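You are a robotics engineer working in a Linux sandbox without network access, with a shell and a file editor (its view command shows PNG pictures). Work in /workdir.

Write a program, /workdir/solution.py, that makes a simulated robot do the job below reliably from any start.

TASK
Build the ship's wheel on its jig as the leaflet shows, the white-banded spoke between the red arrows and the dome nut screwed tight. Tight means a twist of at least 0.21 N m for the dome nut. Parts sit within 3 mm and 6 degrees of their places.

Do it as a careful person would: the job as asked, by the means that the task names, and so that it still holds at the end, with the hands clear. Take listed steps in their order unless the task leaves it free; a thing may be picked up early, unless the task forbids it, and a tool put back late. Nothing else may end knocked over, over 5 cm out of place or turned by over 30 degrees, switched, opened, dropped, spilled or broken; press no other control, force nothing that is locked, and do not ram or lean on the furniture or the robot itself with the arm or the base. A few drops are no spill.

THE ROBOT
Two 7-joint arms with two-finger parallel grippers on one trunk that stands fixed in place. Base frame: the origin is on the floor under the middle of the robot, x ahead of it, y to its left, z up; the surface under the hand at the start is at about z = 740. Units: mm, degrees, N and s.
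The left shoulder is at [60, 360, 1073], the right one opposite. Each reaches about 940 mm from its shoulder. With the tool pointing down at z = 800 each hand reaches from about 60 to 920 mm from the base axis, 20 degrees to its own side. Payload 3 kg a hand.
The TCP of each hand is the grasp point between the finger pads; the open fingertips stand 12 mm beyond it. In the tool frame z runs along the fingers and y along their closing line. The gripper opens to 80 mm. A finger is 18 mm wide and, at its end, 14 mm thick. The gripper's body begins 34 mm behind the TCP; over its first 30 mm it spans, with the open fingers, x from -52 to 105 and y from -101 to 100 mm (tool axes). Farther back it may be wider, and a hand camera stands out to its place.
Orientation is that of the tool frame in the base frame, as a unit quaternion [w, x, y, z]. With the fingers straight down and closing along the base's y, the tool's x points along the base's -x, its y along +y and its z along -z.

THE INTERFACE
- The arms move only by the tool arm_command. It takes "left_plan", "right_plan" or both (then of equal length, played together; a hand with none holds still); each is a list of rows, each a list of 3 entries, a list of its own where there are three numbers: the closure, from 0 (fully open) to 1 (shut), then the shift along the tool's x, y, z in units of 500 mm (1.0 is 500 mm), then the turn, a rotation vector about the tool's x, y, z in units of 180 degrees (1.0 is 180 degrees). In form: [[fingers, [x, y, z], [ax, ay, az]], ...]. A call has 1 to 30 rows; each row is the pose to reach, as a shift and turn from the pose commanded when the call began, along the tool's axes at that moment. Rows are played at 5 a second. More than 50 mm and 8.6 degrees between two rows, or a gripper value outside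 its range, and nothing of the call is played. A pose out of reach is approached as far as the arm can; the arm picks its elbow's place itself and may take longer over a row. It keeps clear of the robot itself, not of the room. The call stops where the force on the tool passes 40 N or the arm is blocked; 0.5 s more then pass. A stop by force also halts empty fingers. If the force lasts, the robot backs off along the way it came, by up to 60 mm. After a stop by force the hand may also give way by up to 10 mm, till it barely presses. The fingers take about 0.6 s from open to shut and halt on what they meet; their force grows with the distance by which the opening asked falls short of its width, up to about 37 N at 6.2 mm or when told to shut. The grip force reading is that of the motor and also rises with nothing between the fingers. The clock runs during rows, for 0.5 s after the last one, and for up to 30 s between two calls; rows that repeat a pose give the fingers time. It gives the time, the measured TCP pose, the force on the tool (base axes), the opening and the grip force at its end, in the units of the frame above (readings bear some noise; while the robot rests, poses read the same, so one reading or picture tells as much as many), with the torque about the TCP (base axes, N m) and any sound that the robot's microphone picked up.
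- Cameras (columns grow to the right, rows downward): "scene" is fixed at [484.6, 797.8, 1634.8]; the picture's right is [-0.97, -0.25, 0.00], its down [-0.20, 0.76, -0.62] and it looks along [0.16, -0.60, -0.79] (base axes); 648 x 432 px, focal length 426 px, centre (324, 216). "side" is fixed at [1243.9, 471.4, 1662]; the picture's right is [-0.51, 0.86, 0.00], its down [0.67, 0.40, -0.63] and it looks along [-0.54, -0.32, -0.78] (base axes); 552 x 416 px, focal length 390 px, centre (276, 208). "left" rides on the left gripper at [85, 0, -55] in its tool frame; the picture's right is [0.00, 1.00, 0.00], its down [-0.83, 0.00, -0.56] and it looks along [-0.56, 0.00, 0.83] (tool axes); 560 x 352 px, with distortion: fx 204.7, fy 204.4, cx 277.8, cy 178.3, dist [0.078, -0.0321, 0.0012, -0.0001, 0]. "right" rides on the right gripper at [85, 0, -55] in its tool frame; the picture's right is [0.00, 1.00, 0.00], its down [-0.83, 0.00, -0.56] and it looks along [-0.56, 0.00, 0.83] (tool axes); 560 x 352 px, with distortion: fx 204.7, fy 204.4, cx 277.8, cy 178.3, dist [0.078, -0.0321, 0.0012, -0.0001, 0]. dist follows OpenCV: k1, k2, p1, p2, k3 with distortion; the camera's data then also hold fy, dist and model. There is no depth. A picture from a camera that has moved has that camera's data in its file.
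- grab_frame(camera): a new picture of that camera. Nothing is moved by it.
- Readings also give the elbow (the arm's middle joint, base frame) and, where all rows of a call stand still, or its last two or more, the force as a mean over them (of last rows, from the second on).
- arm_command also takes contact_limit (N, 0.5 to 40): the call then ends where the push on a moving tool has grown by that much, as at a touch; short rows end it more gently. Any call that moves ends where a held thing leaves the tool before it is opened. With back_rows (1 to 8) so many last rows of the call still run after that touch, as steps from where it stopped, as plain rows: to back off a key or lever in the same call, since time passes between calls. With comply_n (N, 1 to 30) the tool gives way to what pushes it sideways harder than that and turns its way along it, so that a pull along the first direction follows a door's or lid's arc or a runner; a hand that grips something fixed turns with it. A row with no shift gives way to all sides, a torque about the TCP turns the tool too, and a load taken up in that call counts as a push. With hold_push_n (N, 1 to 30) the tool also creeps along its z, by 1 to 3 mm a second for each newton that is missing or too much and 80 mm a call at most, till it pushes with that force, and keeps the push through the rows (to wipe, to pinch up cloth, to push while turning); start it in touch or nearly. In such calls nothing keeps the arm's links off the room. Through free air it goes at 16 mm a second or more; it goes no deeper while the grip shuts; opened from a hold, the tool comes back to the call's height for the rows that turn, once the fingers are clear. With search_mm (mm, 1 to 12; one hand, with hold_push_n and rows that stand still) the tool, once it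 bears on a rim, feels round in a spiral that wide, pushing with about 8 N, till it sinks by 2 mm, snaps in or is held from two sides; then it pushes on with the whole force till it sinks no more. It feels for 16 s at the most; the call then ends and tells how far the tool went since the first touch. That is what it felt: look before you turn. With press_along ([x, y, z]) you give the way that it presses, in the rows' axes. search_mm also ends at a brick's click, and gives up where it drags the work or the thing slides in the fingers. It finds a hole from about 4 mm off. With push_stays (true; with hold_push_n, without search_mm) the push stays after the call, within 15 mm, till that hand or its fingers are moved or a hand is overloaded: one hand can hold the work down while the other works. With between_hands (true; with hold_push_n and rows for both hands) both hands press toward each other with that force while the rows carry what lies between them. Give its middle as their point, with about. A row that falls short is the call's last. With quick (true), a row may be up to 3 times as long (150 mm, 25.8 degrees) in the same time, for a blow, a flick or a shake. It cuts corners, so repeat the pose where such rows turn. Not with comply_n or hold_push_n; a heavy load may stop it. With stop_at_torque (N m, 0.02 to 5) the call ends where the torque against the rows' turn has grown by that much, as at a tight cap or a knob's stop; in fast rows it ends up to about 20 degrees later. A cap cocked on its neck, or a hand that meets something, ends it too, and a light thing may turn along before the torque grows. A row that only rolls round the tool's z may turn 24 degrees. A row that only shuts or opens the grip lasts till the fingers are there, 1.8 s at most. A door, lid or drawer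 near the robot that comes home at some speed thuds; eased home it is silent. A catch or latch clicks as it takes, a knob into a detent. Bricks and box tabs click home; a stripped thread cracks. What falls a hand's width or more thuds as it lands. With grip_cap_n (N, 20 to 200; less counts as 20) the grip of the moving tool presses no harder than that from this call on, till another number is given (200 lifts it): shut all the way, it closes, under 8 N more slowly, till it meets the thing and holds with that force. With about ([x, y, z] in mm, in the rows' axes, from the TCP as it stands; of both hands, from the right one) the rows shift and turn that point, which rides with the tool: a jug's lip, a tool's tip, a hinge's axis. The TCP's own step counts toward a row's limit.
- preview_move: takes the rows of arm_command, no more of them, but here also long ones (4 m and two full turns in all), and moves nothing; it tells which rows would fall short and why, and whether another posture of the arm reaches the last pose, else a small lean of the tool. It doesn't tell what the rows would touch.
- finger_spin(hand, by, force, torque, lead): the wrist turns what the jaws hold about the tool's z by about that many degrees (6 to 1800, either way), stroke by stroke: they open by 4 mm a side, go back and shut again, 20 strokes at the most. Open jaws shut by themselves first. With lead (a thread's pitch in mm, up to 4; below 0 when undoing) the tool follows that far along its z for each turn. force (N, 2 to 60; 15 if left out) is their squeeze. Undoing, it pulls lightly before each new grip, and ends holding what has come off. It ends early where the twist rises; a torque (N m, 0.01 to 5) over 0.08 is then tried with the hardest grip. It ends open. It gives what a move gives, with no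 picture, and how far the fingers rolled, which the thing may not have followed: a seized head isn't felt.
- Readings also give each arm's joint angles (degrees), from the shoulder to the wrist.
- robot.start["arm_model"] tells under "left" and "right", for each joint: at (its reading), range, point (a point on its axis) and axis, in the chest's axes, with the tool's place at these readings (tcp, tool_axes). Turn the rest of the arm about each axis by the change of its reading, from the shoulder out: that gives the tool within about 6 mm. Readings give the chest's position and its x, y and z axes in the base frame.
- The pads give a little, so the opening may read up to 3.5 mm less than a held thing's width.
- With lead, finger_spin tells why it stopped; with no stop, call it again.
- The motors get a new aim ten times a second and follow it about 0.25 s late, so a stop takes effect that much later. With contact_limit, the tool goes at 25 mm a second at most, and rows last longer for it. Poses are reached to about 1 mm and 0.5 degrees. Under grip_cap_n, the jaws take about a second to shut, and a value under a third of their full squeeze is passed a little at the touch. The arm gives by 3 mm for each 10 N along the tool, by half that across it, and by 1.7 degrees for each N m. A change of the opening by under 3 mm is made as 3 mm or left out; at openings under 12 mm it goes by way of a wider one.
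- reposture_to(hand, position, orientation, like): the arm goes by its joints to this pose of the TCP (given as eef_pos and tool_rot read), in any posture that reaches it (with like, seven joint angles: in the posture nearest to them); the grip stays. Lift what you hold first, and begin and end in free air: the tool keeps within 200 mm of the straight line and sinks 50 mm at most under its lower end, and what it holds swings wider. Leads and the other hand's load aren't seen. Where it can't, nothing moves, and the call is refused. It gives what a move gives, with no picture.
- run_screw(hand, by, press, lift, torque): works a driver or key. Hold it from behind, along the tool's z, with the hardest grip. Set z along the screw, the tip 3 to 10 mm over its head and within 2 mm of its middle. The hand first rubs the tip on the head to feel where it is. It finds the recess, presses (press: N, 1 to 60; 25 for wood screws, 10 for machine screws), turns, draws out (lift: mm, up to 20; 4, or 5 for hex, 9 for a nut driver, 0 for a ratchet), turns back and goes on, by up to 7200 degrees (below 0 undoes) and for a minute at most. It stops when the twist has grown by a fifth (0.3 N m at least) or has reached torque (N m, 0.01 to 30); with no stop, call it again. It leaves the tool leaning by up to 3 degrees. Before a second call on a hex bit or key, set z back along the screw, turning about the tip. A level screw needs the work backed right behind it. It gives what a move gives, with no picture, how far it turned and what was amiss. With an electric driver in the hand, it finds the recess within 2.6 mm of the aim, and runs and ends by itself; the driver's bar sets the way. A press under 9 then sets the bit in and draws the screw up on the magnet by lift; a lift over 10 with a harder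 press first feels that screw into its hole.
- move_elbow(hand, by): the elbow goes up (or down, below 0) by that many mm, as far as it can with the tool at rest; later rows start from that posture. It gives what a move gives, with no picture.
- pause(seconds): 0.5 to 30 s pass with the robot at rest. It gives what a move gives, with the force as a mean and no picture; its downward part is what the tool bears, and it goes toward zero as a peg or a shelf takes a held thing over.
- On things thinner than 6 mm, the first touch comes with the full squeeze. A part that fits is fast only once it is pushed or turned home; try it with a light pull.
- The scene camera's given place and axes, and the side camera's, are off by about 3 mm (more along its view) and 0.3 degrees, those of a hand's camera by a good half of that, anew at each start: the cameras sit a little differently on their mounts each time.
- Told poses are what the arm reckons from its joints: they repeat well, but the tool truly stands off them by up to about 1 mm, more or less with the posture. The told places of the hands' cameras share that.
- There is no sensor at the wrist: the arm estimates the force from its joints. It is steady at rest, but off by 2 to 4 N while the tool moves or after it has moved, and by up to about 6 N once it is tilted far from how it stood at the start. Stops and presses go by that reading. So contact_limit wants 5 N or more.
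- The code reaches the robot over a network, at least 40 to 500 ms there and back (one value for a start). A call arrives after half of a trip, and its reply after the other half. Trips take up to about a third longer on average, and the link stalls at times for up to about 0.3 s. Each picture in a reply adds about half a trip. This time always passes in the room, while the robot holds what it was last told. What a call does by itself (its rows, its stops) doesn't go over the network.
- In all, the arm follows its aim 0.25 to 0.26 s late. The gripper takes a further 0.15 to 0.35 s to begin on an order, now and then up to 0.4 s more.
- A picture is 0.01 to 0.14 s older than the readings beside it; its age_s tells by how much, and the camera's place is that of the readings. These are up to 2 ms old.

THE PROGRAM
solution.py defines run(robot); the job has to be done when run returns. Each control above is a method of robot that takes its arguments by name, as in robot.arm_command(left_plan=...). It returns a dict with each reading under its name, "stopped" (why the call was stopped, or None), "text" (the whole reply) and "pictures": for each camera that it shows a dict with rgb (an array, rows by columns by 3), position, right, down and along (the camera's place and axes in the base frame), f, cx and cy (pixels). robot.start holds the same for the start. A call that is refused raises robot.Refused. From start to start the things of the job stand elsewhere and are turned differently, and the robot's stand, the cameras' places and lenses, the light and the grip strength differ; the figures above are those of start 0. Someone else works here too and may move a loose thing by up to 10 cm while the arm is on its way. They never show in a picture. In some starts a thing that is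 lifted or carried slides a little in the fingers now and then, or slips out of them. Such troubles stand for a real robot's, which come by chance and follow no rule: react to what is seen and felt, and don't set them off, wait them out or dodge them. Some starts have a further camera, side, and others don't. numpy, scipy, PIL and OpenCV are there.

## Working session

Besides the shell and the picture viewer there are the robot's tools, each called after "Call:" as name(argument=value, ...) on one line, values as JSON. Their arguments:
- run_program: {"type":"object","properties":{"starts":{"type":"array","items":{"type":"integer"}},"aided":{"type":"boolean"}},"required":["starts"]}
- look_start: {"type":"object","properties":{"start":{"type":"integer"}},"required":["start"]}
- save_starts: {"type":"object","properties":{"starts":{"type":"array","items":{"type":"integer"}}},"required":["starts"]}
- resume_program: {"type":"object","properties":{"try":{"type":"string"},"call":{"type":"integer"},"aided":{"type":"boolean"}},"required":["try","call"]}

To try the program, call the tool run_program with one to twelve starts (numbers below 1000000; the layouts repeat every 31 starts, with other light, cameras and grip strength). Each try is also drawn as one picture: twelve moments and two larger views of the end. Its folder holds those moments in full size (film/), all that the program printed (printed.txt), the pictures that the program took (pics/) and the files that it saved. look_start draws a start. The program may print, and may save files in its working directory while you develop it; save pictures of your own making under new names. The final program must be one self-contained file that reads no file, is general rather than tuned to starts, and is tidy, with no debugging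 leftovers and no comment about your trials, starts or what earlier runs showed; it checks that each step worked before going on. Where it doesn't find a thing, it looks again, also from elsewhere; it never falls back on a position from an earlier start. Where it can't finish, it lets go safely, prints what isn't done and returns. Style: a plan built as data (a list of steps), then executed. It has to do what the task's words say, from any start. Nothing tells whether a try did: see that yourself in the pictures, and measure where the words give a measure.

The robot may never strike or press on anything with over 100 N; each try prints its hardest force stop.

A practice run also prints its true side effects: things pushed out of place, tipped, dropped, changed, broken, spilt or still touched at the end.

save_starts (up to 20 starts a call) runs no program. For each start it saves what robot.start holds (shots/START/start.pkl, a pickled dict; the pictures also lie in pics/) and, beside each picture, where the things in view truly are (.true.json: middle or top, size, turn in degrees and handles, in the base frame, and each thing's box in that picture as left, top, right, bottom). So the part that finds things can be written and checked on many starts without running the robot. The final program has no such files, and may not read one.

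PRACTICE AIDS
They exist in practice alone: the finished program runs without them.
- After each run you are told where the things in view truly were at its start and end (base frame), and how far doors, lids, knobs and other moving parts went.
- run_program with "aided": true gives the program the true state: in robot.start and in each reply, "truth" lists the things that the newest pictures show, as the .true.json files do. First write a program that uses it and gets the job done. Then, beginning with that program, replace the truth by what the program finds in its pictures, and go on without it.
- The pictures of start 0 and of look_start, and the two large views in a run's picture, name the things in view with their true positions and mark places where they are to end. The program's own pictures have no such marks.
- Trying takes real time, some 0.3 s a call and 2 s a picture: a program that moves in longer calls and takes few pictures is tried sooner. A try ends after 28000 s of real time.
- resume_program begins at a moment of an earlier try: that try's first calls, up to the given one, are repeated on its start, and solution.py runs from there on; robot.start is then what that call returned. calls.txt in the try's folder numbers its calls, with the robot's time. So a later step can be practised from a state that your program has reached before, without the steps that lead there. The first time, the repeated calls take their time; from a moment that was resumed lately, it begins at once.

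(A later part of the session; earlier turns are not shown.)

```bash
cd /workdir && cat src/f_arm.py src/g_ways.py
```

```text
# ---------------------------------------------------------------------------------------------
# The arms

DOWN = frame(pitch=180)
FULL_OPENING = 80.0
CAMERA_PLACE = (85, 0, -54.5)
UPPER_ARM, FOREARM, WRIST_BEHIND, WRIST_ASIDE = 326.6, 392.8, 207.0, 88.0
STRAIGHT_ELBOW, UPPER_ARM_SET = 26.8, 14.6
TRAVEL_HEIGHT = TABLE_HEIGHT + 140
SWEEP = 140.0   # the room that the gripper's body needs round it as it swings


class Trouble(Exception):
    """An attempt went wrong in a way that another attempt may mend."""


def nearest_along(path, pose):
    """The pose on the straight lines through the path that is nearest to the given one."""
    between = [a @ from_twist(share * to_twist(inverse(a) @ b))
               for a, b in zip(path, path[1:]) for share in np.linspace(0, 1, 11)]
    return min(between, key=lambda other: np.linalg.norm(to_twist(inverse(other) @ pose)))


class Arm:
    def __init__(self, robot, name):
        self.robot, self.name, self.state = robot, name, robot.start
        self.side = 1 if name == "left" else -1
        self.shoulder = np.add(robot.start["chest position"], robot.start["arm_model"][name]["point"][0])
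        self.home = frame((400, self.side * 425, TABLE_HEIGHT + 340)) @ DOWN
        self.closure = 0.0
        self.mount = Body(np.eye(4))
        self.table = None        # the table's tint in this hand's camera
        self.leaflet = None
        self.error = np.eye(4)   # from where the arm reckons its tool to be to where it was seen
        self.aim = self.told     # the pose last commanded, from which rows are counted
        self.part = None         # the part in the fingers
        self.held = None         # its pose in the tool's axes
        self.failures = []       # poses that the arm did not get to

    def read(self, name):
        return self.state[f"{self.name}_{name}"]

    @property
    def told(self):
        pose = frame(self.read("eef_pos"))
        pose[:3, :3] = Rotation.from_quat(np.roll(self.read("tool_rot"), -1)).as_matrix()
        return pose

    @property
    def pose(self):
        return self.error @ self.told

    def bearing(self, place):
        return heading(place[:2] - self.shoulder[:2])

    def posture(self, pose):
        """Joint angles that reach the pose with the whole arm in one plane, elbow up."""
        (x, y, z), way = pose[:3, :3].T, pose[:3, 3] - self.shoulder
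        out = unit(way - (way @ z) * z)
        ahead, up = way @ out - WRIST_ASIDE, WRIST_BEHIND - way @ z
        span = min(max(math.hypot(ahead, up), 100), UPPER_ARM + FOREARM)
        bend = math.acos(min((span ** 2 - UPPER_ARM ** 2 - FOREARM ** 2) / (2 * UPPER_ARM * FOREARM), 1))
        rise = math.atan2(up, ahead) + math.atan2(FOREARM * math.sin(bend), UPPER_ARM + FOREARM * math.cos(bend))
        upper, elbow = 90 - UPPER_ARM_SET - math.degrees(rise), STRAIGHT_ELBOW + math.degrees(bend)
        roll = self.side * math.degrees(math.atan2(-out @ y, -out @ x))
        return np.array([-self.side * heading(way), upper - math.degrees(math.asin(out[2])),
                         0, elbow, 0, 180 - upper - elbow, wrap(roll + 45) - 45])

    def strain(self, pose):
        """Above zero where the pose is too far away, below zero where it is too near."""
        joints = self.posture(pose)
        return max(39 - joints[3], 0) - max(joints[3] - 168, 7 - joints[5], 0)

    def within_reach(self, pose):
        """The pose, moved level toward or away from the shoulder as far as need be."""
        out = unit((pose[:3, 3] - self.shoulder) * (1, 1, 0))
        for _ in range(80):
            strain = self.strain(pose)
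            if not strain:
                break
            pose = shifted(pose, -4 * np.sign(strain) * out)
        return pose

    def in_free_air(self, pose):
        """The pose, lifted to the travel height and drawn back from the leaflet as far as need be."""
        pose = shifted(pose, (0, 0, max(TRAVEL_HEIGHT - pose[2, 3], 0)))
        if self.leaflet:
            ahead, _, up = carry(inverse(self.leaflet.pose) @ pose, (0, 0, -40))
            pose = shifted(pose, -max(ahead + SWEEP - up * LEAFLET_LEAN, 0) * self.leaflet.pose[:3, 0])
        return self.within_reach(pose)

    def command(self, rows, **options):
        plan = [[self.closure, (row[:3] / 500).tolist(), (row[3:] / 180).tolist()] for row in rows]
        self.state = self.robot.arm_command(**{f"{self.name}_plan": plan}, **options)
        log("   cmd", self.name, len(rows), options, self.state["stopped"], level=2)
        return self.state["stopped"]

    def follow(self, poses, stride=45.0, **options):
        """Pass through the poses in straight lines. Returns why the arm stopped, if it did."""
        path = [self.aim]
        for pose in poses:
            start, twist = path[-1], to_twist(inverse(self.error @ path[-1]) @ pose)
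            count = math.ceil(max(np.linalg.norm(twist[:3]) / stride, np.linalg.norm(twist[3:]) / 8, 0.1))
            path += [start @ from_twist(twist * (k + 1) / count) for k in range(count)]
        path.append(path[-1])
        for first in range(1, len(path), 30):
            rows = path[first:first + 30]
            stopped = self.command([to_twist(inverse(self.aim) @ pose) for pose in rows], **options)
            if not stopped:
                self.aim = rows[-1]
            else:
                self.aim = nearest_along([self.aim] + rows, self.told) if "row's line" in stopped else self.told
            if self.part and ("left the tool" in (stopped or "") or self.read("finger_gap") < 6):
                raise Trouble(f"the {self.part.kind.name} slipped out of the fingers")
            if stopped:
                return stopped
        return None

    def go(self, *poses, **options):
        """Follow poses through free air."""
        stopped = self.follow(poses, **options)
        lag = to_twist(inverse(self.aim) @ self.told)
        if np.linalg.norm(lag[:3]) > 2.2 or np.linalg.norm(lag[3:]) > 1:
            log("   lag", lag)
            self.aim = self.told
            stopped = stopped or self.follow(poses[-1:], **options)
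        if stopped or np.linalg.norm(self.pose[:3, 3] - poses[-1][:3, 3]) > 6:
            self.fail(poses[-1], stopped or "out of reach")

    def fail(self, pose, why):
        self.failures.append(pose)
        raise Trouble(f"the {self.name} arm fell short: {why}")

    def withdraw(self):
        """Straight up, then back into free air."""
        up = self.within_reach(shifted(self.pose, (0, 0, max(TRAVEL_HEIGHT - self.pose[2, 3], 0))))
        if np.linalg.norm((self.in_free_air(up) - self.pose)[:3, 3]) > 10:
            self.go(up, self.in_free_air(up))

    def travel(self, pose):
        """Take the empty hand to the pose from above, in a fresh posture."""
        self.withdraw()
        above = self.in_free_air(pose)
        turn = np.roll(Rotation.from_matrix(above[:3, :3]).as_quat(), 1)
        self.error = np.eye(4)
        try:
            self.state = self.robot.reposture_to(hand=self.name, position=above[:3, 3].tolist(),
                                                 orientation=turn.tolist(), like=self.posture(above).tolist())
        except self.robot.Refused as refusal:
            self.fail(pose, refusal)
        log("   swing", self.name, to_twist(inverse(above) @ self.pose), self.posture(above).round(), np.round(self.read("joint angles")), self.state["stopped"], level=2)
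        self.aim = self.told if self.state["stopped"] else above
        if self.state["stopped"]:
            self.fail(pose, self.state["stopped"])
        if np.linalg.norm(above - pose) > 1:
            self.go(pose)

    def open_to(self, opening):
        """Returns the opening that the fingers reach."""
        self.closure = 1 - min(opening / FULL_OPENING, 1)
        self.command([np.zeros(6)] * 3)
        return self.read("finger_gap")

    def feel(self):
        """Press the held part down lightly and feel round in a spiral, till it sinks over its post."""
        self.command([np.zeros(6)] * 2, hold_push_n=8, search_mm=3, press_along=(-self.told[2, :3]).tolist())
        log("  feel", [l for l in self.state["text"].split("\n") if l.startswith(("the ", "stopped"))])
        self.aim = self.told

    def spin(self, by, torque):
        """Screw the nut between the fingers down. Returns whether it stood the torque."""
        self.state = self.robot.finger_spin(hand=self.name, by=by, force=20, torque=torque, lead=THREAD_PITCH)
        log(" spin", [l for l in self.state["text"].split("\n") if not l.startswith(("left_", "right_", "chest"))], self.pose[:3, 3], self.read("finger_gap"))
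        self.aim = self.told
        return "rose to the torque" in (self.state["stopped"] or "")

    def look(self):
        self.error = np.eye(4)
        picture = self.robot.grab_frame(camera=self.name)["pictures"][self.name]
        view = View({**picture, "position": carry(self.pose, CAMERA_PLACE)}, self.mount, self.table)
        view.blockers = [Body(self.pose, shape=finger_shape(self.read("finger_gap")))]
        keep(self, view)
        return view
# ---------------------------------------------------------------------------------------------
# Choosing grips and ways

SPARE_OPENING = 7.0
PITCHES = (0, 8, 14, 20, 26, 31, 36, 41, -8, -14, -20)


@dataclass(frozen=True, eq=False)
class Grip:
    pose: np.ndarray   # of the tool, in the part's axes
    width: float
    cost: float = 0.0


@dataclass
class Way:
    """An arm takes a part with a grip and puts it at `goal`: its seat, or a place on the table."""
    cost: float
    arm: Arm = None
    grip: Grip = None
    goal: np.ndarray = None
    final: bool = False


@lru_cache(maxsize=None)
def open_gripper(width):
    return gripper_points(width + SPARE_OPENING)


@lru_cache(maxsize=None)
def seating_grips(kind):
    """Grips with the fingertips just clear of what lies under them, the handiest first."""
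    tips = open_gripper(kind.width)[open_gripper(kind.width)[:, 2] > 0]
    grips = []
    for aim, pitch in product(kind.aims, (0,) if kind is NUT else PITCHES):
        lean = DOWN @ frame(pitch=pitch)
        pose = aim @ shifted(lean, (*-4 * lean[:2, 2], kind.ledge + 3 - carry(lean, tips)[:, 2].min()))
        blind = kind in SPOKES and pose[0, 0] > 0   # the camera sees the tenon only from its own side
        grips.append(Grip(pose, kind.width, max(0.5 * pitch, -pitch) + 0.4 * apart(aim, DOWN) + 6 * blind))
    return sorted(grips, key=lambda grip: grip.cost)


@lru_cache(maxsize=None)
def moving_grips(kind):
    """Grips from all sides, for only moving a part."""
    return [Grip(hold.pose @ frame(pitch=pitch) @ frame((0, 0, depth - 12), turn), hold.width,
                 hold.cost + max(hold.depths) - depth)
            for hold in kind.holds for pitch, turn, depth in product(hold.pitches, (0, 180), hold.depths)]


def clearance(points, things):
    return min([thing.shape.distance(carry(inverse(thing.pose), points)) for thing in things] + [20.0])


def lean_of(tool):
    return 180 - tilt_of(tool)


def lifted(tool, by):
    """The tool's pose, moved up as straight as may be with something between its fingers."""
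    closing = tool[:3, 1]
    return shifted(tool, by * unit((0, 0, 1) - closing[2] * closing))


def effort(arm, tool, lift=45.0):
    """How awkward it is to come down to the tool's pose; infinite where the arm cannot."""
    from_other_hand = np.linalg.norm(tool[:2, 3] - arm.home[:2, 3] * (1, -1))
    elbow, wrist, roll = arm.posture(tool)[[3, 5, 6]]
    if from_other_hand < 250 or abs(roll + 45) > 176 or arm.strain(tool) or arm.strain(shifted(tool, (0, 0, lift))):
        return math.inf
    failures = sum(apart(tool, pose) < 30 and np.trace(tool[:3, :3].T @ pose[:3, :3]) > 2.85 for pose in arm.failures)
    return (0.6 * max(64 - elbow, elbow - 156, 0) + 0.3 * max(16 - wrist, 0) + 0.2 * max(340 - from_other_hand, 0)
            + 0.01 * abs(roll + 45) + 0.6 * max(abs(roll + 45) - 150, 0) + 30 * failures)


def crowding(pose, grip, things):
    """How near the open gripper comes to the things when a part is at the pose; infinite where
    it would land on one."""
    points = carry(pose @ grip.pose, open_gripper(grip.width))
    gap = points[:, 2].min() - TABLE_HEIGHT + 1
    gap = min(gap, clearance(points, things)) if gap > 1 else -1
    return 6 * max(3 - gap, 0) if gap > -0.5 else math.inf


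def alike(kind, pose):
    """The poses in which a part sits just as it does in this one."""
    return [pose @ turn for turn in turns(0, int(kind.period) or 30)]


def direct_way(arms, part, seat, things):
    """The easiest way to take a part straight to its seat."""
    kind, best, goals = part.kind, Way(math.inf), alike(part.kind, seat)
    for grip, arm in product(seating_grips(kind), arms):
        if grip.cost >= best.cost or tilt_of(part.pose) > 25:
            break
        tool = part.pose @ grip.pose
        cost = grip.cost + effort(arm, tool)
        if cost >= best.cost:
            continue
        roll = arm.posture(tool)[6]
        costs = [effort(arm, goal @ grip.pose, kind.stages[0][0] + 10) + 0.02 * abs(arm.posture(goal @ grip.pose)[6] - roll)
                 for goal in goals]
        cost, goal = cost + min(costs), goals[int(np.argmin(costs))]
        if cost < best.cost:
            cost += crowding(part.pose, grip, things) + crowding(goal, grip, things)
        if cost < best.cost:
            best = Way(cost, arm, grip, goal, final=True)
    return best


def laid_down(part, grip):
    """How a part is let go over the table's origin with this grip: low, and level enough to fall
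    flat by itself or else tilted as it is. Returns the cost and that pose."""
    corners = np.concatenate(corners_of(part.shape, np.eye(4)))
    choices = [(math.inf, None)]
    for tilt in (*range(0, 37, 6), 180):
        pose = levelled(shifted(part.pose, -part.pose[:3, 3]), 1 - min(tilt / (tilt_of(part.pose) + 1e-6), 1))
        bottom = carry(pose, corners)[:, 2].min()
        fall = max(bottom + 1.5 - carry(pose @ grip.pose, open_gripper(grip.width))[:, 2].min(), 0)
        if fall < 7 and lean_of(pose @ grip.pose) < 55:
            choices.append((0.02 * tilt ** 2 + 2 * fall + 0.2 * lean_of(pose @ grip.pose),
                            shifted(pose, (0, 0, TABLE_HEIGHT + fall - bottom))))
    return min(choices, key=lambda choice: choice[0])


def ways_to_take(arm, part, things):
    """The best few ways for an arm to take a part and lay it flat; the place is still open."""
    tools = [(grip, part.pose @ grip.pose) for grip in moving_grips(part.kind)]
    ways = [Way(grip.cost + 0.3 * lean_of(tool) + effort(arm, tool), arm, grip) for grip, tool in tools if lean_of(tool) < 55]
    best = []
    for way in sorted(ways, key=lambda way: way.cost):
        if way.cost == math.inf or len(best) == 3 and way.cost > best[-1].cost:
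            break
        way.cost += crowding(part.pose, way.grip, [part, *things])
        if way.cost < math.inf:
            cost, way.goal = laid_down(part, way.grip)
            way.cost += cost
        if way.cost < math.inf:
            best = sorted(best + [way], key=lambda other: other.cost)[:3]
    return best


def way_aside(take, part, scene, placer=None, seat=None):
    """The easiest way on from a take to a free place on the table, if need be one from which the
    arm `placer` can take the part to its seat."""
    things = scene.things(part)
    best, tried, relief = Way(math.inf), 0, Relief(things, 16)
    spots = np.array([spot for spot in product(range(200, 1000, 20), range(-700, 700, 20))
                      if scene.depth_in_area(spot) > 15], float)
    spans = np.array([np.linalg.norm(spots - arm.shoulder[:2], axis=1) for arm in (take.arm, placer or take.arm)])
    detours = np.maximum(np.abs(spans - 560) - 150, 0).sum(0) + 0.1 * np.linalg.norm(spots - part.pose[:2, 3], axis=1)
    for index, turn in product(np.argsort(detours), turns(0, 30)):
        pose = shifted(turn @ take.goal, (*spots[index], 0))
        points = carry(pose, core_points(part.shape))
        if relief.under(points).max() > TABLE_HEIGHT or scene.from_middle(points).min() < WHEEL_RADIUS + 15:
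            continue
        cost = take.cost + effort(take.arm, pose @ take.grip.pose) + 0.02 * abs(wrap(yaw_of(turn)))
        if cost < best.cost:
            tried += 1
            cost += crowding(pose, take.grip, things)
        if cost < best.cost and placer:
            flat = frame((*pose[:2, 3], TABLE_HEIGHT + part.kind.rest), yaw_of(levelled(pose)))
            cost += direct_way([placer], Part(part.kind, flat), seat, things).cost
        if cost < best.cost:
            best = Way(cost, take.arm, take.grip, pose)
        if tried > (30 if best.arm else 150):
            break
    return best


def carrying_path(arm, goal, scene):
    """Tool poses that take the held part over the goal: low, and as little over other things as may be."""
    start, to_tool = arm.pose @ arm.held, inverse(arm.held)
    first, last = arm.pose, goal @ to_tool
    wrist = arm.read("joint angles")[6]
    wrist += wrap(arm.posture(first)[6] - wrist)
    swing = arm.bearing(goal[:3, 3]) - arm.bearing(start[:3, 3])
    roll = arm.side * (arm.posture(last)[6] - wrist)
    roll += wrap(yaw_of(last) - yaw_of(first) - swing - roll)
    tip = to_twist(inverse(start) @ frame(yaw=-roll - swing) @ goal) * (0, 0, 0, 1, 1, 1)
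    way = (goal - start)[:3, 3] * (1, 1, 0)
    part_points = carry(arm.held, arm.part.shape.points[::5])
    points = np.r_[part_points, open_gripper(arm.part.kind.width)[::2]]
    relief, best = Relief(scene.things(), 6), (math.inf, None)
    for bow in (0, 45, -45, 90, -90, 140, -140):
        count = math.ceil(max(math.hypot(np.linalg.norm(way), 2.2 * bow) / 24, abs(roll + swing) / 6, np.linalg.norm(tip) / 4, 1))
        tools, heights, cost = [], [], 0.0
        for share in np.linspace(0, 1, count + 1):
            place = start[:3, 3] + share * way + bow * math.sin(math.pi * share) * np.cross(unit(way), (0, 0, 1))
            yaw = share * roll + arm.bearing(place) - arm.bearing(start[:3, 3])
            pose = frame(place, yaw) @ shifted(start, -start[:3, 3]) @ from_twist(share * tip)
            tools.append(arm.within_reach(shifted(pose @ to_tool, (0, 0, TRAVEL_HEIGHT - 70 - place[2]))))
            places = carry(tools[-1], points)
            floors = relief.under(places)
            heights.append(tools[-1][2, 3] + (np.maximum(floors + 12, TABLE_HEIGHT + 31) - places[:, 2]).max())
            cost += 1 + 5 * (floors[:len(part_points)] > TABLE_HEIGHT + JIG_THICKNESS + 1).mean()
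            cost += 0.3 * max(25 - scene.depth_in_area(place), 0)
        heights = maximum_filter1d(heights, 3)
        heights = np.minimum(np.maximum.accumulate(heights), np.maximum.accumulate(heights[::-1])[::-1])
        cost += (heights - TABLE_HEIGHT - 45).sum() / 15
        if cost < best[0]:
            best = cost, [arm.within_reach(shifted(tool, (0, 0, height - tool[2, 3]))) for tool, height in zip(tools, heights)]
    path = best[1]
    up = arm.within_reach(shifted(first, (0, 0, max(path[0][2, 3] - first[2, 3], 0))))
    return [up] + path[1:]
```

```bash
cd /workdir && cat src/h_scene.py src/d_view.py
```

```text
# ---------------------------------------------------------------------------------------------
# The plan

@dataclass(frozen=True, eq=False)
class Step:
    action: str          # "seat", "start", "tighten" or "check"
    kind: Kind = None
    angle: float = 0.0   # of its seat, anticlockwise from the red arrows

    def __str__(self):
        place = f" at {self.angle:g} degrees" if self.kind and self.kind.stuff == "wood" else ""
        return f"{self.action} the {self.kind.name if self.kind else 'wheel'}{place}"


PLAN = [
    Step("seat", HUB),
    Step("seat", KING, 0),
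    *(Step("seat", SPOKE, angle) for angle in (90, 180, 270)),
    *(Step("seat", SPOKE, angle) for angle in (45, 135, 225, 315)),
    *(Step("seat", SEGMENT, angle) for angle in (22.5, 112.5, 202.5, 292.5)),
    *(Step("seat", SEGMENT, angle) for angle in (67.5, 157.5, 247.5, 337.5)),
    Step("check"),
    Step("seat", CAP),
    Step("start", NUT),
    Step("tighten", NUT),
    Step("check"),
]


# ---------------------------------------------------------------------------------------------
# What is known of the table

SURVEY_HEIGHT = TABLE_HEIGHT + 220
SEAT_HEIGHTS = {HUB: 0.0, CAP: 16.5, NUT: 40.0}
THREAD_LEFT = 5.5   # by which the nut may stand over its seat once it is started

# Views over the table, as (x, y, turn) from the middle of the jig
SURVEY = {"left": [(-60, 400, -100), (-130, 310, 0), (70, 310, 0)],
          "right": [(70, -260, 0), (-130, -220, 0), (-80, -430, 100), (60, -450, 0)]}

# Where a lost part is looked for, from where it was last
SEARCH = [(0, 0), (30, -30), (0, 170), (0, -170), (-150, 85), (-150, -85), (150, 85), (150, -85)]


def nearest_alike(kind, seat, pose):
    """The seat, turned as near to the pose as makes no difference to the part."""
    turn = yaw_of(pose) - yaw_of(seat)
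    return seat @ frame(yaw=turn - (wrap(turn, kind.period) if kind.period else 0))


def settled(kind, pose):
    """A measured pose with the wood's upper face up, and exactly flat if it lies so."""
    if kind.stuff == "wood" and pose[2, 2] < 0:
        pose = pose @ frame(roll=180)
    points = core_points(kind.shape)
    for floor in (TABLE_HEIGHT, TABLE_HEIGHT + JIG_THICKNESS):
        flat = frame((*pose[:2, 3], floor + kind.rest), yaw_of(pose))
        if np.linalg.norm(carry(flat, points) - carry(pose, points), axis=1).max() < 2.5:
            return flat
    return pose


class Scene:
    def __init__(self, robot):
        self.robot = robot
        self.arms = [Arm(robot, "left"), Arm(robot, "right")]
        self.jig = self.leaflet = None
        self.area = None    # an outline that is known to lie on the table
        self.loose = []     # parts that lie about, where their poses tell
        self.lost = []      # parts that are no longer where their poses tell
        self.seated = {}    # parts by the step that placed them
        self.surveys = 0

    def things(self, but=None):
        return [thing for thing in (self.jig, self.leaflet, *self.seated.values(), *self.loose)
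                if thing and thing is not but]

    def depth_in_area(self, place):
        return cv2.pointPolygonTest(self.area, (float(place[0]), float(place[1])), True)

    def from_middle(self, points):
        return np.linalg.norm(points[..., :2] - self.jig.pose[:2, 3], axis=-1)

    def lose(self, part):
        self.loose = [other for other in self.loose if other is not part]
        self.seated = {step: other for step, other in self.seated.items() if other is not part}
        self.lost.append(part)

    # Looking

    def use(self, arm):
        """Only one arm is over the table at a time."""
        for other in self.arms:
            if other is not arm and np.linalg.norm((other.pose - other.home)[:3, 3]) > 20:
                other.travel(other.home)

    def view_from(self, arm, place, yaw):
        self.use(arm)
        arm.travel(arm.in_free_air(frame(place, yaw) @ DOWN))
        return arm.look()

    def views_round(self, place):
        """Views of a place from three sides, by the nearer arm."""
        arm = min(self.arms, key=lambda arm: np.linalg.norm(place - arm.shoulder[:2]))
        return [self.align(self.view_from(arm, (*place, TRAVEL_HEIGHT), arm.bearing(place) + arm.side * roll))
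                for roll in (75, -45, -165)]

    def align(self, view, others=()):
        """Correct the camera's place by the jig, if the view shows that well."""
        view.told.sigma[:] = (0.7, 0.7, 0.7, 0.1, 0.1, 0.1)
        share = fit([view], [self.jig], [*self.things(self.jig), *others], (2, *FINE))[0]
        view.told.sigma[:] = 0
        view.told.twist *= share > 0.4
        log("  sight", round(share, 2), view.told.twist)
        return view

    def sight(self, arm, others=()):
        """A picture at the jig, by which the arm's reckoning is corrected."""
        view = self.align(arm.look(), others)
        arm.error = view.told.pose @ inverse(view.told.prior)
        return view

    def locate_jig(self):
        fixed = [View(self.robot.grab_frame(camera="scene")["pictures"]["scene"])]
        for arm, place in zip(self.arms * 2, ((450, 100), (450, -100), (450, 300), (450, -300))):
            view = self.view_from(arm, (*place, TABLE_HEIGHT + 280), 0)
            jig = find_jig([view], (200, -600), (1050, 700)) or find_jig([view] + fixed, (200, -600), (1050, 700))
            if jig:
                self.jig = Body(frame((*jig.pose[:2, 3], TABLE_HEIGHT + JIG_THICKNESS), yaw_of(jig.pose)), shape=JIG)
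                return view
        raise Trouble("the jig was not found")

    def calibrate(self, arm):
        """Four views round the jig tell how the hand's camera sits on its mount."""
        views = [self.view_from(arm, (*self.jig.pose[:2, 3], TRAVEL_HEIGHT), arm.side * yaw)
                 for yaw in (45, -45, -135, -205)]
        arm.mount.sigma[:] = (2, 2, 2, 0.3, 0.3, 0.3)
        jig = Body(self.jig.pose, (3, 3, 0, 0, 0, 1), JIG)
        share = fit(views, [jig])[0]
        arm.mount.sigma[:] = 0
        log("calibrated", arm.name, to_twist(jig.pose), arm.mount.twist, share)
        if share < 0.5:
            raise Trouble("the jig could not be measured")
        self.jig = Body(jig.pose, shape=JIG)
        return views

    def overview(self, arm):
        """Views of the arm's side of the table, from somewhat other places each time."""
        x, y = self.jig.pose[:2, 3] + ((0, 0), (-50, 50), (-20, -40))[self.surveys % 3]
        return [self.view_from(arm, (x + dx, y + dy, SURVEY_HEIGHT), yaw) for dx, dy, yaw in SURVEY[arm.name]]

    def survey(self):
        """Find the jig and all that lies round it."""
        first, views = self.locate_jig(), []
        for arm in self.arms:
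            own = self.calibrate(arm) + self.overview(arm)
            arm.table = table_tint(own)
            for view in own:
                view.table = arm.table
            views += own
        self.take_stock([first] + views)

    def survey_again(self):
        """Look over the whole table anew; what is not on it is then looked for on the jig."""
        self.take_stock([view for arm in self.arms for view in self.overview(arm)]
                        + self.views_round(self.jig.pose[:2, 3]))
        self.lost += [Part(kind, self.jig.pose) for kind in self.missing().elements()]

    def missing(self):
        return (Counter(step.kind for step in PLAN if step.action in ("seat", "start"))
                - Counter(part.kind for part in (*self.seated.values(), *self.loose)))

    def take_stock(self, views):
        """Replace what is known of the loose parts by what the views show."""
        self.surveys += 1
        self.leaflet = self.leaflet or find_leaflet(views, self.jig)
        for arm in self.arms:
            arm.leaflet = self.leaflet
        middle, self.loose = self.jig.pose[:2, 3], []
        standing = Relief(self.things(), 1)
        for part in find_parts(views, middle + (-290, -660), middle + (340, 620)):
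            if part.kind in self.missing() and standing.under(part.pose[:3, 3]) == TABLE_HEIGHT:
                self.loose.append(part)
        places = [thing.pose[:2, 3] for thing in self.things()] + ([] if self.area is None else list(self.area[:, 0]))
        self.area = cv2.convexHull(np.float32(places))
        log("stock", [(p.kind.name[:3], *p.pose[:2, 3].round().astype(int).tolist()) for p in self.loose], "missing", {k.name: n for k, n in self.missing().items()})

    def find_lost(self):
        """Look for each lost part, first where it was last and then round about."""
        while self.lost:
            part = self.lost[0]
            likely = [part.pose]
            if part.kind in SEAT_HEIGHTS:
                likely += [self.jig.pose @ frame((0, 0, SEAT_HEIGHTS[part.kind] + up)) @ twin
                           for up in (0, 5, 10) for twin in part.kind.twins]
            for offset in SEARCH:
                place = part.pose[:2, 3] + offset
                if any(offset) and self.depth_in_area(place) < -90:
                    continue
                views = self.views_round(place)
                pose, score = find_fallen(views, part.kind, place, self.things(), likely)
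                log(" search", part.kind.name, place, None if pose is None else to_twist(settled(part.kind, pose)), round(score, 2))
                if score > 0.55:
                    part.pose = settled(part.kind, square_up(views, pose) if part.kind is HUB else pose)
                    self.loose.append(part)
                    self.recheck(views)
                    break
            self.lost.remove(part)

    def recheck(self, views):
        """Measure the known parts that the views show well, in case they were moved."""
        steps = {part: step for step, part in self.seated.items()}
        for part in self.loose + list(steps):
            others, core = self.things(part), carry(part.pose, core_points(part.shape))
            near = [view for view in views if apart(view.pose, part.pose) < 230 and view.shows(core, others).mean() > 0.5]
            if len(near) < 2:
                continue
            pose, score = measure(near, part.kind, part.pose, (3, 3, 3, 4, 4, 4), others)
            log("   recheck", part.kind.name, steps[part].angle if part in steps else "loose", self.misfit(steps[part], pose) if part in steps else to_twist(inverse(part.pose) @ pose), round(score, 2))
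            if score < 0.3 or part in steps and score > 0.55 and not self.in_place(steps[part], pose):
                log("MOVED", part.kind.name)
                self.lose(part)
            elif score > 0.55 and part not in steps:
                part.pose = settled(part.kind, pose)

    def refresh(self, view, part, others=()):
        """Measure a seated part again."""
        play = (0.15, 0.15, 0, 0, 0, 0.7) if part.kind is HUB else (0.5, 0.5, 0, 0, 0, 0.4)
        pose, score = measure([view], part.kind, part.pose, play, [*self.things(part), *others], FINE)
        log("   refresh", part.kind.name, to_twist(inverse(part.pose) @ pose)[[0, 1, 5]], round(score, 2))
        if score > 0.6:
            part.pose = pose

    # Seats

    def neighbours(self, step):
        """The seated parts that decide where this one has to go."""
        if step.kind is SEGMENT:
            return [part for turn in (-22.5, 22.5) for other, part in self.seated.items()
                    if other.kind in SPOKES and abs(wrap(other.angle - step.angle - turn)) < 1]
        return [part for other, part in self.seated.items() if other.kind is HUB and step.kind in SPOKES]

    def nominal_seat(self, step):
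        if step.kind in SEAT_HEIGHTS:
            return self.jig.pose @ frame((0, 0, SEAT_HEIGHTS[step.kind]))
        return self.jig.pose @ on_rim(step.angle) @ frame((0, 0, step.kind.rest))

    def seat(self, step):
        """The seat as the parts round it really lie."""
        seat, near = self.nominal_seat(step), self.neighbours(step)
        if step.kind in SPOKES and near:
            hub = near[0].pose
            slot = hub @ frame(yaw=45 * round((yaw_of(seat) - yaw_of(hub)) / 45))
            inner, outer = carry(slot, (31, 0, 0))[:2], carry(seat, (21, 0, 0))[:2]
            return frame((*(outer - 21.3 * unit(outer - inner)), seat[2, 3]), heading(outer - inner))
        if len(near) == 2:
            first, second = (part.pose[:2, 3] for part in near)
            chord = frame((*(first + second) / 2, seat[2, 3]), heading(second - first) - 90)
            return chord @ frame((RIM_RADIUS * (1 - math.cos(math.radians(22.5))), 0, 0))
        return seat

    def misfit(self, step, pose):
        return to_twist(inverse(nearest_alike(step.kind, self.nominal_seat(step), pose)) @ pose)

    def in_place(self, step, pose):
        misfit = self.misfit(step, pose)
        if step.action == "start":
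            misfit[2] = max(misfit[2] - THREAD_LEFT, 0)
        return np.linalg.norm(misfit[:3]) < 3 and np.linalg.norm(misfit[3:]) < 5.5
# ---------------------------------------------------------------------------------------------
# Pictures and the fitting of shapes to them

# A fit narrows its search for edges by these steps, in pixels
ROUGH, FULL, FINE = (4, 2.5, 1.5, 0.9), (4, 3, 2, 1.3, 0.9, 0.7), (1.3, 0.9, 0.7)


class Body:
    """A pose to be measured. `sigma` tells how well it is known beforehand, along and about its
    own axes; zero keeps that part of it fixed."""

    def __init__(self, pose, sigma=(0,) * 6, shape=None):
        self.prior = np.array(pose, float)
        self.sigma = np.array(sigma, float)
        self.twist = np.zeros(6)
        self.shape = shape

    @property
    def pose(self):
        return self.prior @ from_twist(self.twist)


class View:
    """A picture. The camera stands at the told pose, then the arm's error, then its mount's."""

    def __init__(self, picture, mount=None, table=None):
        self.rgb = picture["rgb"].astype(np.float32)
        self.size = np.array(self.rgb.shape[1::-1])
        self.smooth = cv2.GaussianBlur(self.rgb, (0, 0), 0.6)
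        self.focal = np.array([picture["f"], picture.get("fy", picture["f"])])
        self.centre = np.array([picture["cx"], picture["cy"]]) - PIXEL_MIDDLE
        self.dist = np.array(picture.get("dist", np.zeros(5)), float)
        told = frame(picture["position"])
        axes = np.array([picture["right"], picture["down"], picture["along"]], float).T
        told[:3, :3] = Rotation.from_matrix(axes).as_matrix()
        self.told = Body(told)
        self.mount = mount or Body(np.eye(4))
        self.blockers = []
        logs = np.log(self.smooth + 4)
        self.tint = logs[..., :2] - logs[..., 1:]
        self.table = table_tint([self]) if table is None else table

    @property
    def pose(self):
        return self.told.pose @ self.mount.pose

    def lens(self, points):
        """Pixels of points in the camera's axes; those behind it or far aside land outside."""
        depth = np.maximum(points[..., 2], 1e-3)
        x, y = points[..., 0] / depth, points[..., 1] / depth
        k1, k2, p1, p2, k3 = self.dist
        r = np.minimum(x * x + y * y, 2.9)
        gain = 1 + r * (k1 + r * (k2 + r * k3))
        bent = np.stack([x * gain + 2 * p1 * x * y + p2 * (r + 2 * x * x),
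                         y * gain + p1 * (r + 2 * y * y) + 2 * p2 * x * y], -1)
        return np.where((x * x + y * y < 9)[..., None], bent * self.focal + self.centre, -1e3)

    def pixels(self, points):
        return self.lens(carry(inverse(self.pose), points))

    def inside(self, pixels, margin=2):
        return ((pixels > margin) & (pixels < self.size - 1 - margin)).all(-1)

    def shows(self, points, others=()):
        """Which points lie in the picture with nothing known in front of them."""
        shown, camera = self.inside(self.pixels(points)), self.pose[:3, 3]
        for other in self.blockers + list(others):
            to_other = inverse(other.pose)
            eye = carry(to_other, camera)
            margin = 1.5 if other in self.blockers else -0.25
            shown[shown] = ~other.shape.hides(eye, carry(to_other, points[shown]), margin)
        return shown


def sample(image, pixels):
    """Bilinear values of an image at an array (rows, columns, 2) of pixels."""
    pixels = pixels.astype(np.float32)
    return cv2.remap(image, pixels[..., 0], pixels[..., 1], cv2.INTER_LINEAR, borderMode=cv2.BORDER_REPLICATE)


def visible_edges(view, body, others):
    """Indices of the body's edge points that the view shows."""
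    shape, pose = body.shape, body.pose
    own_eye = carry(inverse(pose), view.pose[:3, 3])
    sight = unit(own_eye - shape.points)
    a, b = (shape.normal_a * sight).sum(1), (shape.normal_b * sight).sum(1)
    index = np.flatnonzero((a * b < 0) | (shape.creased & (a > 0) & (b > 0)))
    index = index[view.inside(view.pixels(carry(pose, shape.points[index])), 4)]
    index = index[~shape.hides(own_eye, shape.points[index])]
    return index[view.shows(carry(pose, shape.points[index]), [other for other in others if other is not body])]


class Trace:
    """The edges that a picture shows across the visible edge points of a body."""

    STEP = 0.5

    def __init__(self, view, body, others, reach):
        self.view, self.body = view, body
        self.index = visible_edges(view, body, others)
        shape = body.shape
        self.points = shape.points[self.index]
        self.origin = self.project()
        ahead = view.pixels(carry(body.pose, self.points + 0.1 * shape.tangents[self.index])) - self.origin
        self.normals = unit(ahead)[:, ::-1] * (1, -1)
        self.weights = np.minimum(10 * np.linalg.norm(ahead, axis=1) * shape.lengths[self.index], 3.0) / 3
        self.places = self.strengths = np.zeros((len(self.index), 1))
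        if not len(self.index):
            return
        offsets = np.arange(-reach - 1, reach + 1.01, self.STEP)
        across = self.origin[:, None] + self.normals[:, None] * offsets[:, None]
        along = unit(ahead)[:, None]
        colours = sum(sample(view.smooth, across + along * k) for k in (-0.8, 0, 0.8)) / 3
        change = (colours[:, 2:] - colours[:, :-2]) / (2 * self.STEP)
        grey = change.mean(2, keepdims=True)
        slope = np.linalg.norm(grey + 2.5 * (change - grey), axis=2)
        before, here, after = slope[:, :-2], slope[:, 1:-1], slope[:, 2:]
        bend = np.minimum(before - 2 * here + after, -1e-6)
        self.places = offsets[2:-2] + self.STEP * np.clip((before - after) / (2 * bend), -0.5, 0.5)
        contrast = here / (colours[:, 2:-2].mean(2) + 25)
        self.strengths = ((here > before) & (here >= after)) * np.clip((contrast - 0.03) / 0.12, 0, 1)

    def project(self):
        return self.view.pixels(carry(self.body.pose, self.points))

    def offsets(self):
        return ((self.project() - self.origin) * self.normals).sum(1)

    def match(self, width):
        """For each point, the way to the edge that it most likely belongs to, and its belief."""
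        ways = self.places - self.offsets()[:, None]
        belief = self.strengths * np.exp(-0.5 * (ways / width) ** 2)
        total = belief.sum(1)
        return (belief * ways).sum(1) / (total + 1e-9), total / (total + 0.25)


def fit(views, bodies, others=(), widths=FULL):
    """Move the free poses until the bodies' edges lie on the pictures' edges.
    Returns the share of each body's visible edges that is confirmed."""
    everything = list(bodies) + list(others)
    unknown = list(dict.fromkeys(list(bodies) + [b for v in views for b in (v.told, v.mount)]))
    slots = [(body, k) for body in unknown for k in np.flatnonzero(body.sigma)]
    stiffness = np.array([body.sigma[k] ** -2 for body, k in slots])
    for width in widths:
        traces = [Trace(v, b, everything, math.ceil(2.5 * width + 1)) for v in views for b in bodies]
        traces = [t for t in traces if len(t.index)]
        slopes = [sensitivity(trace, slots) for trace in traces]
        for _ in range(4 if slots else 0):
            normal = np.diag(stiffness)
            pull = -stiffness * np.array([body.twist[k] for body, k in slots])
            for trace, slope in zip(traces, slopes):
                way, belief = trace.match(width)
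                weighted = slope.T * (belief * trace.weights / width ** 2)
                normal, pull = normal + weighted @ slope, pull + weighted @ way
            for (body, k), step in zip(slots, np.linalg.solve(normal, pull)):
                body.twist[k] += step
    shares = []
    for body in bodies:
        own = [t for t in traces if t.body is body]
        seen = sum(t.weights.sum() for t in own)
        shares.append(sum(t.match(0.7)[1] @ t.weights for t in own) / (0.8 * seen + 3))
    return shares


def sensitivity(trace, slots):
    """How far each point of a trace moves across its edge for a unit of each unknown."""
    base = trace.offsets()
    slope = np.zeros((len(base), len(slots)))
    for column, (body, k) in enumerate(slots):
        if body in (trace.body, trace.view.told, trace.view.mount):
            body.twist[k] += 0.01
            slope[:, column] = (trace.offsets() - base) / 0.01
            body.twist[k] -= 0.01
    return slope
```

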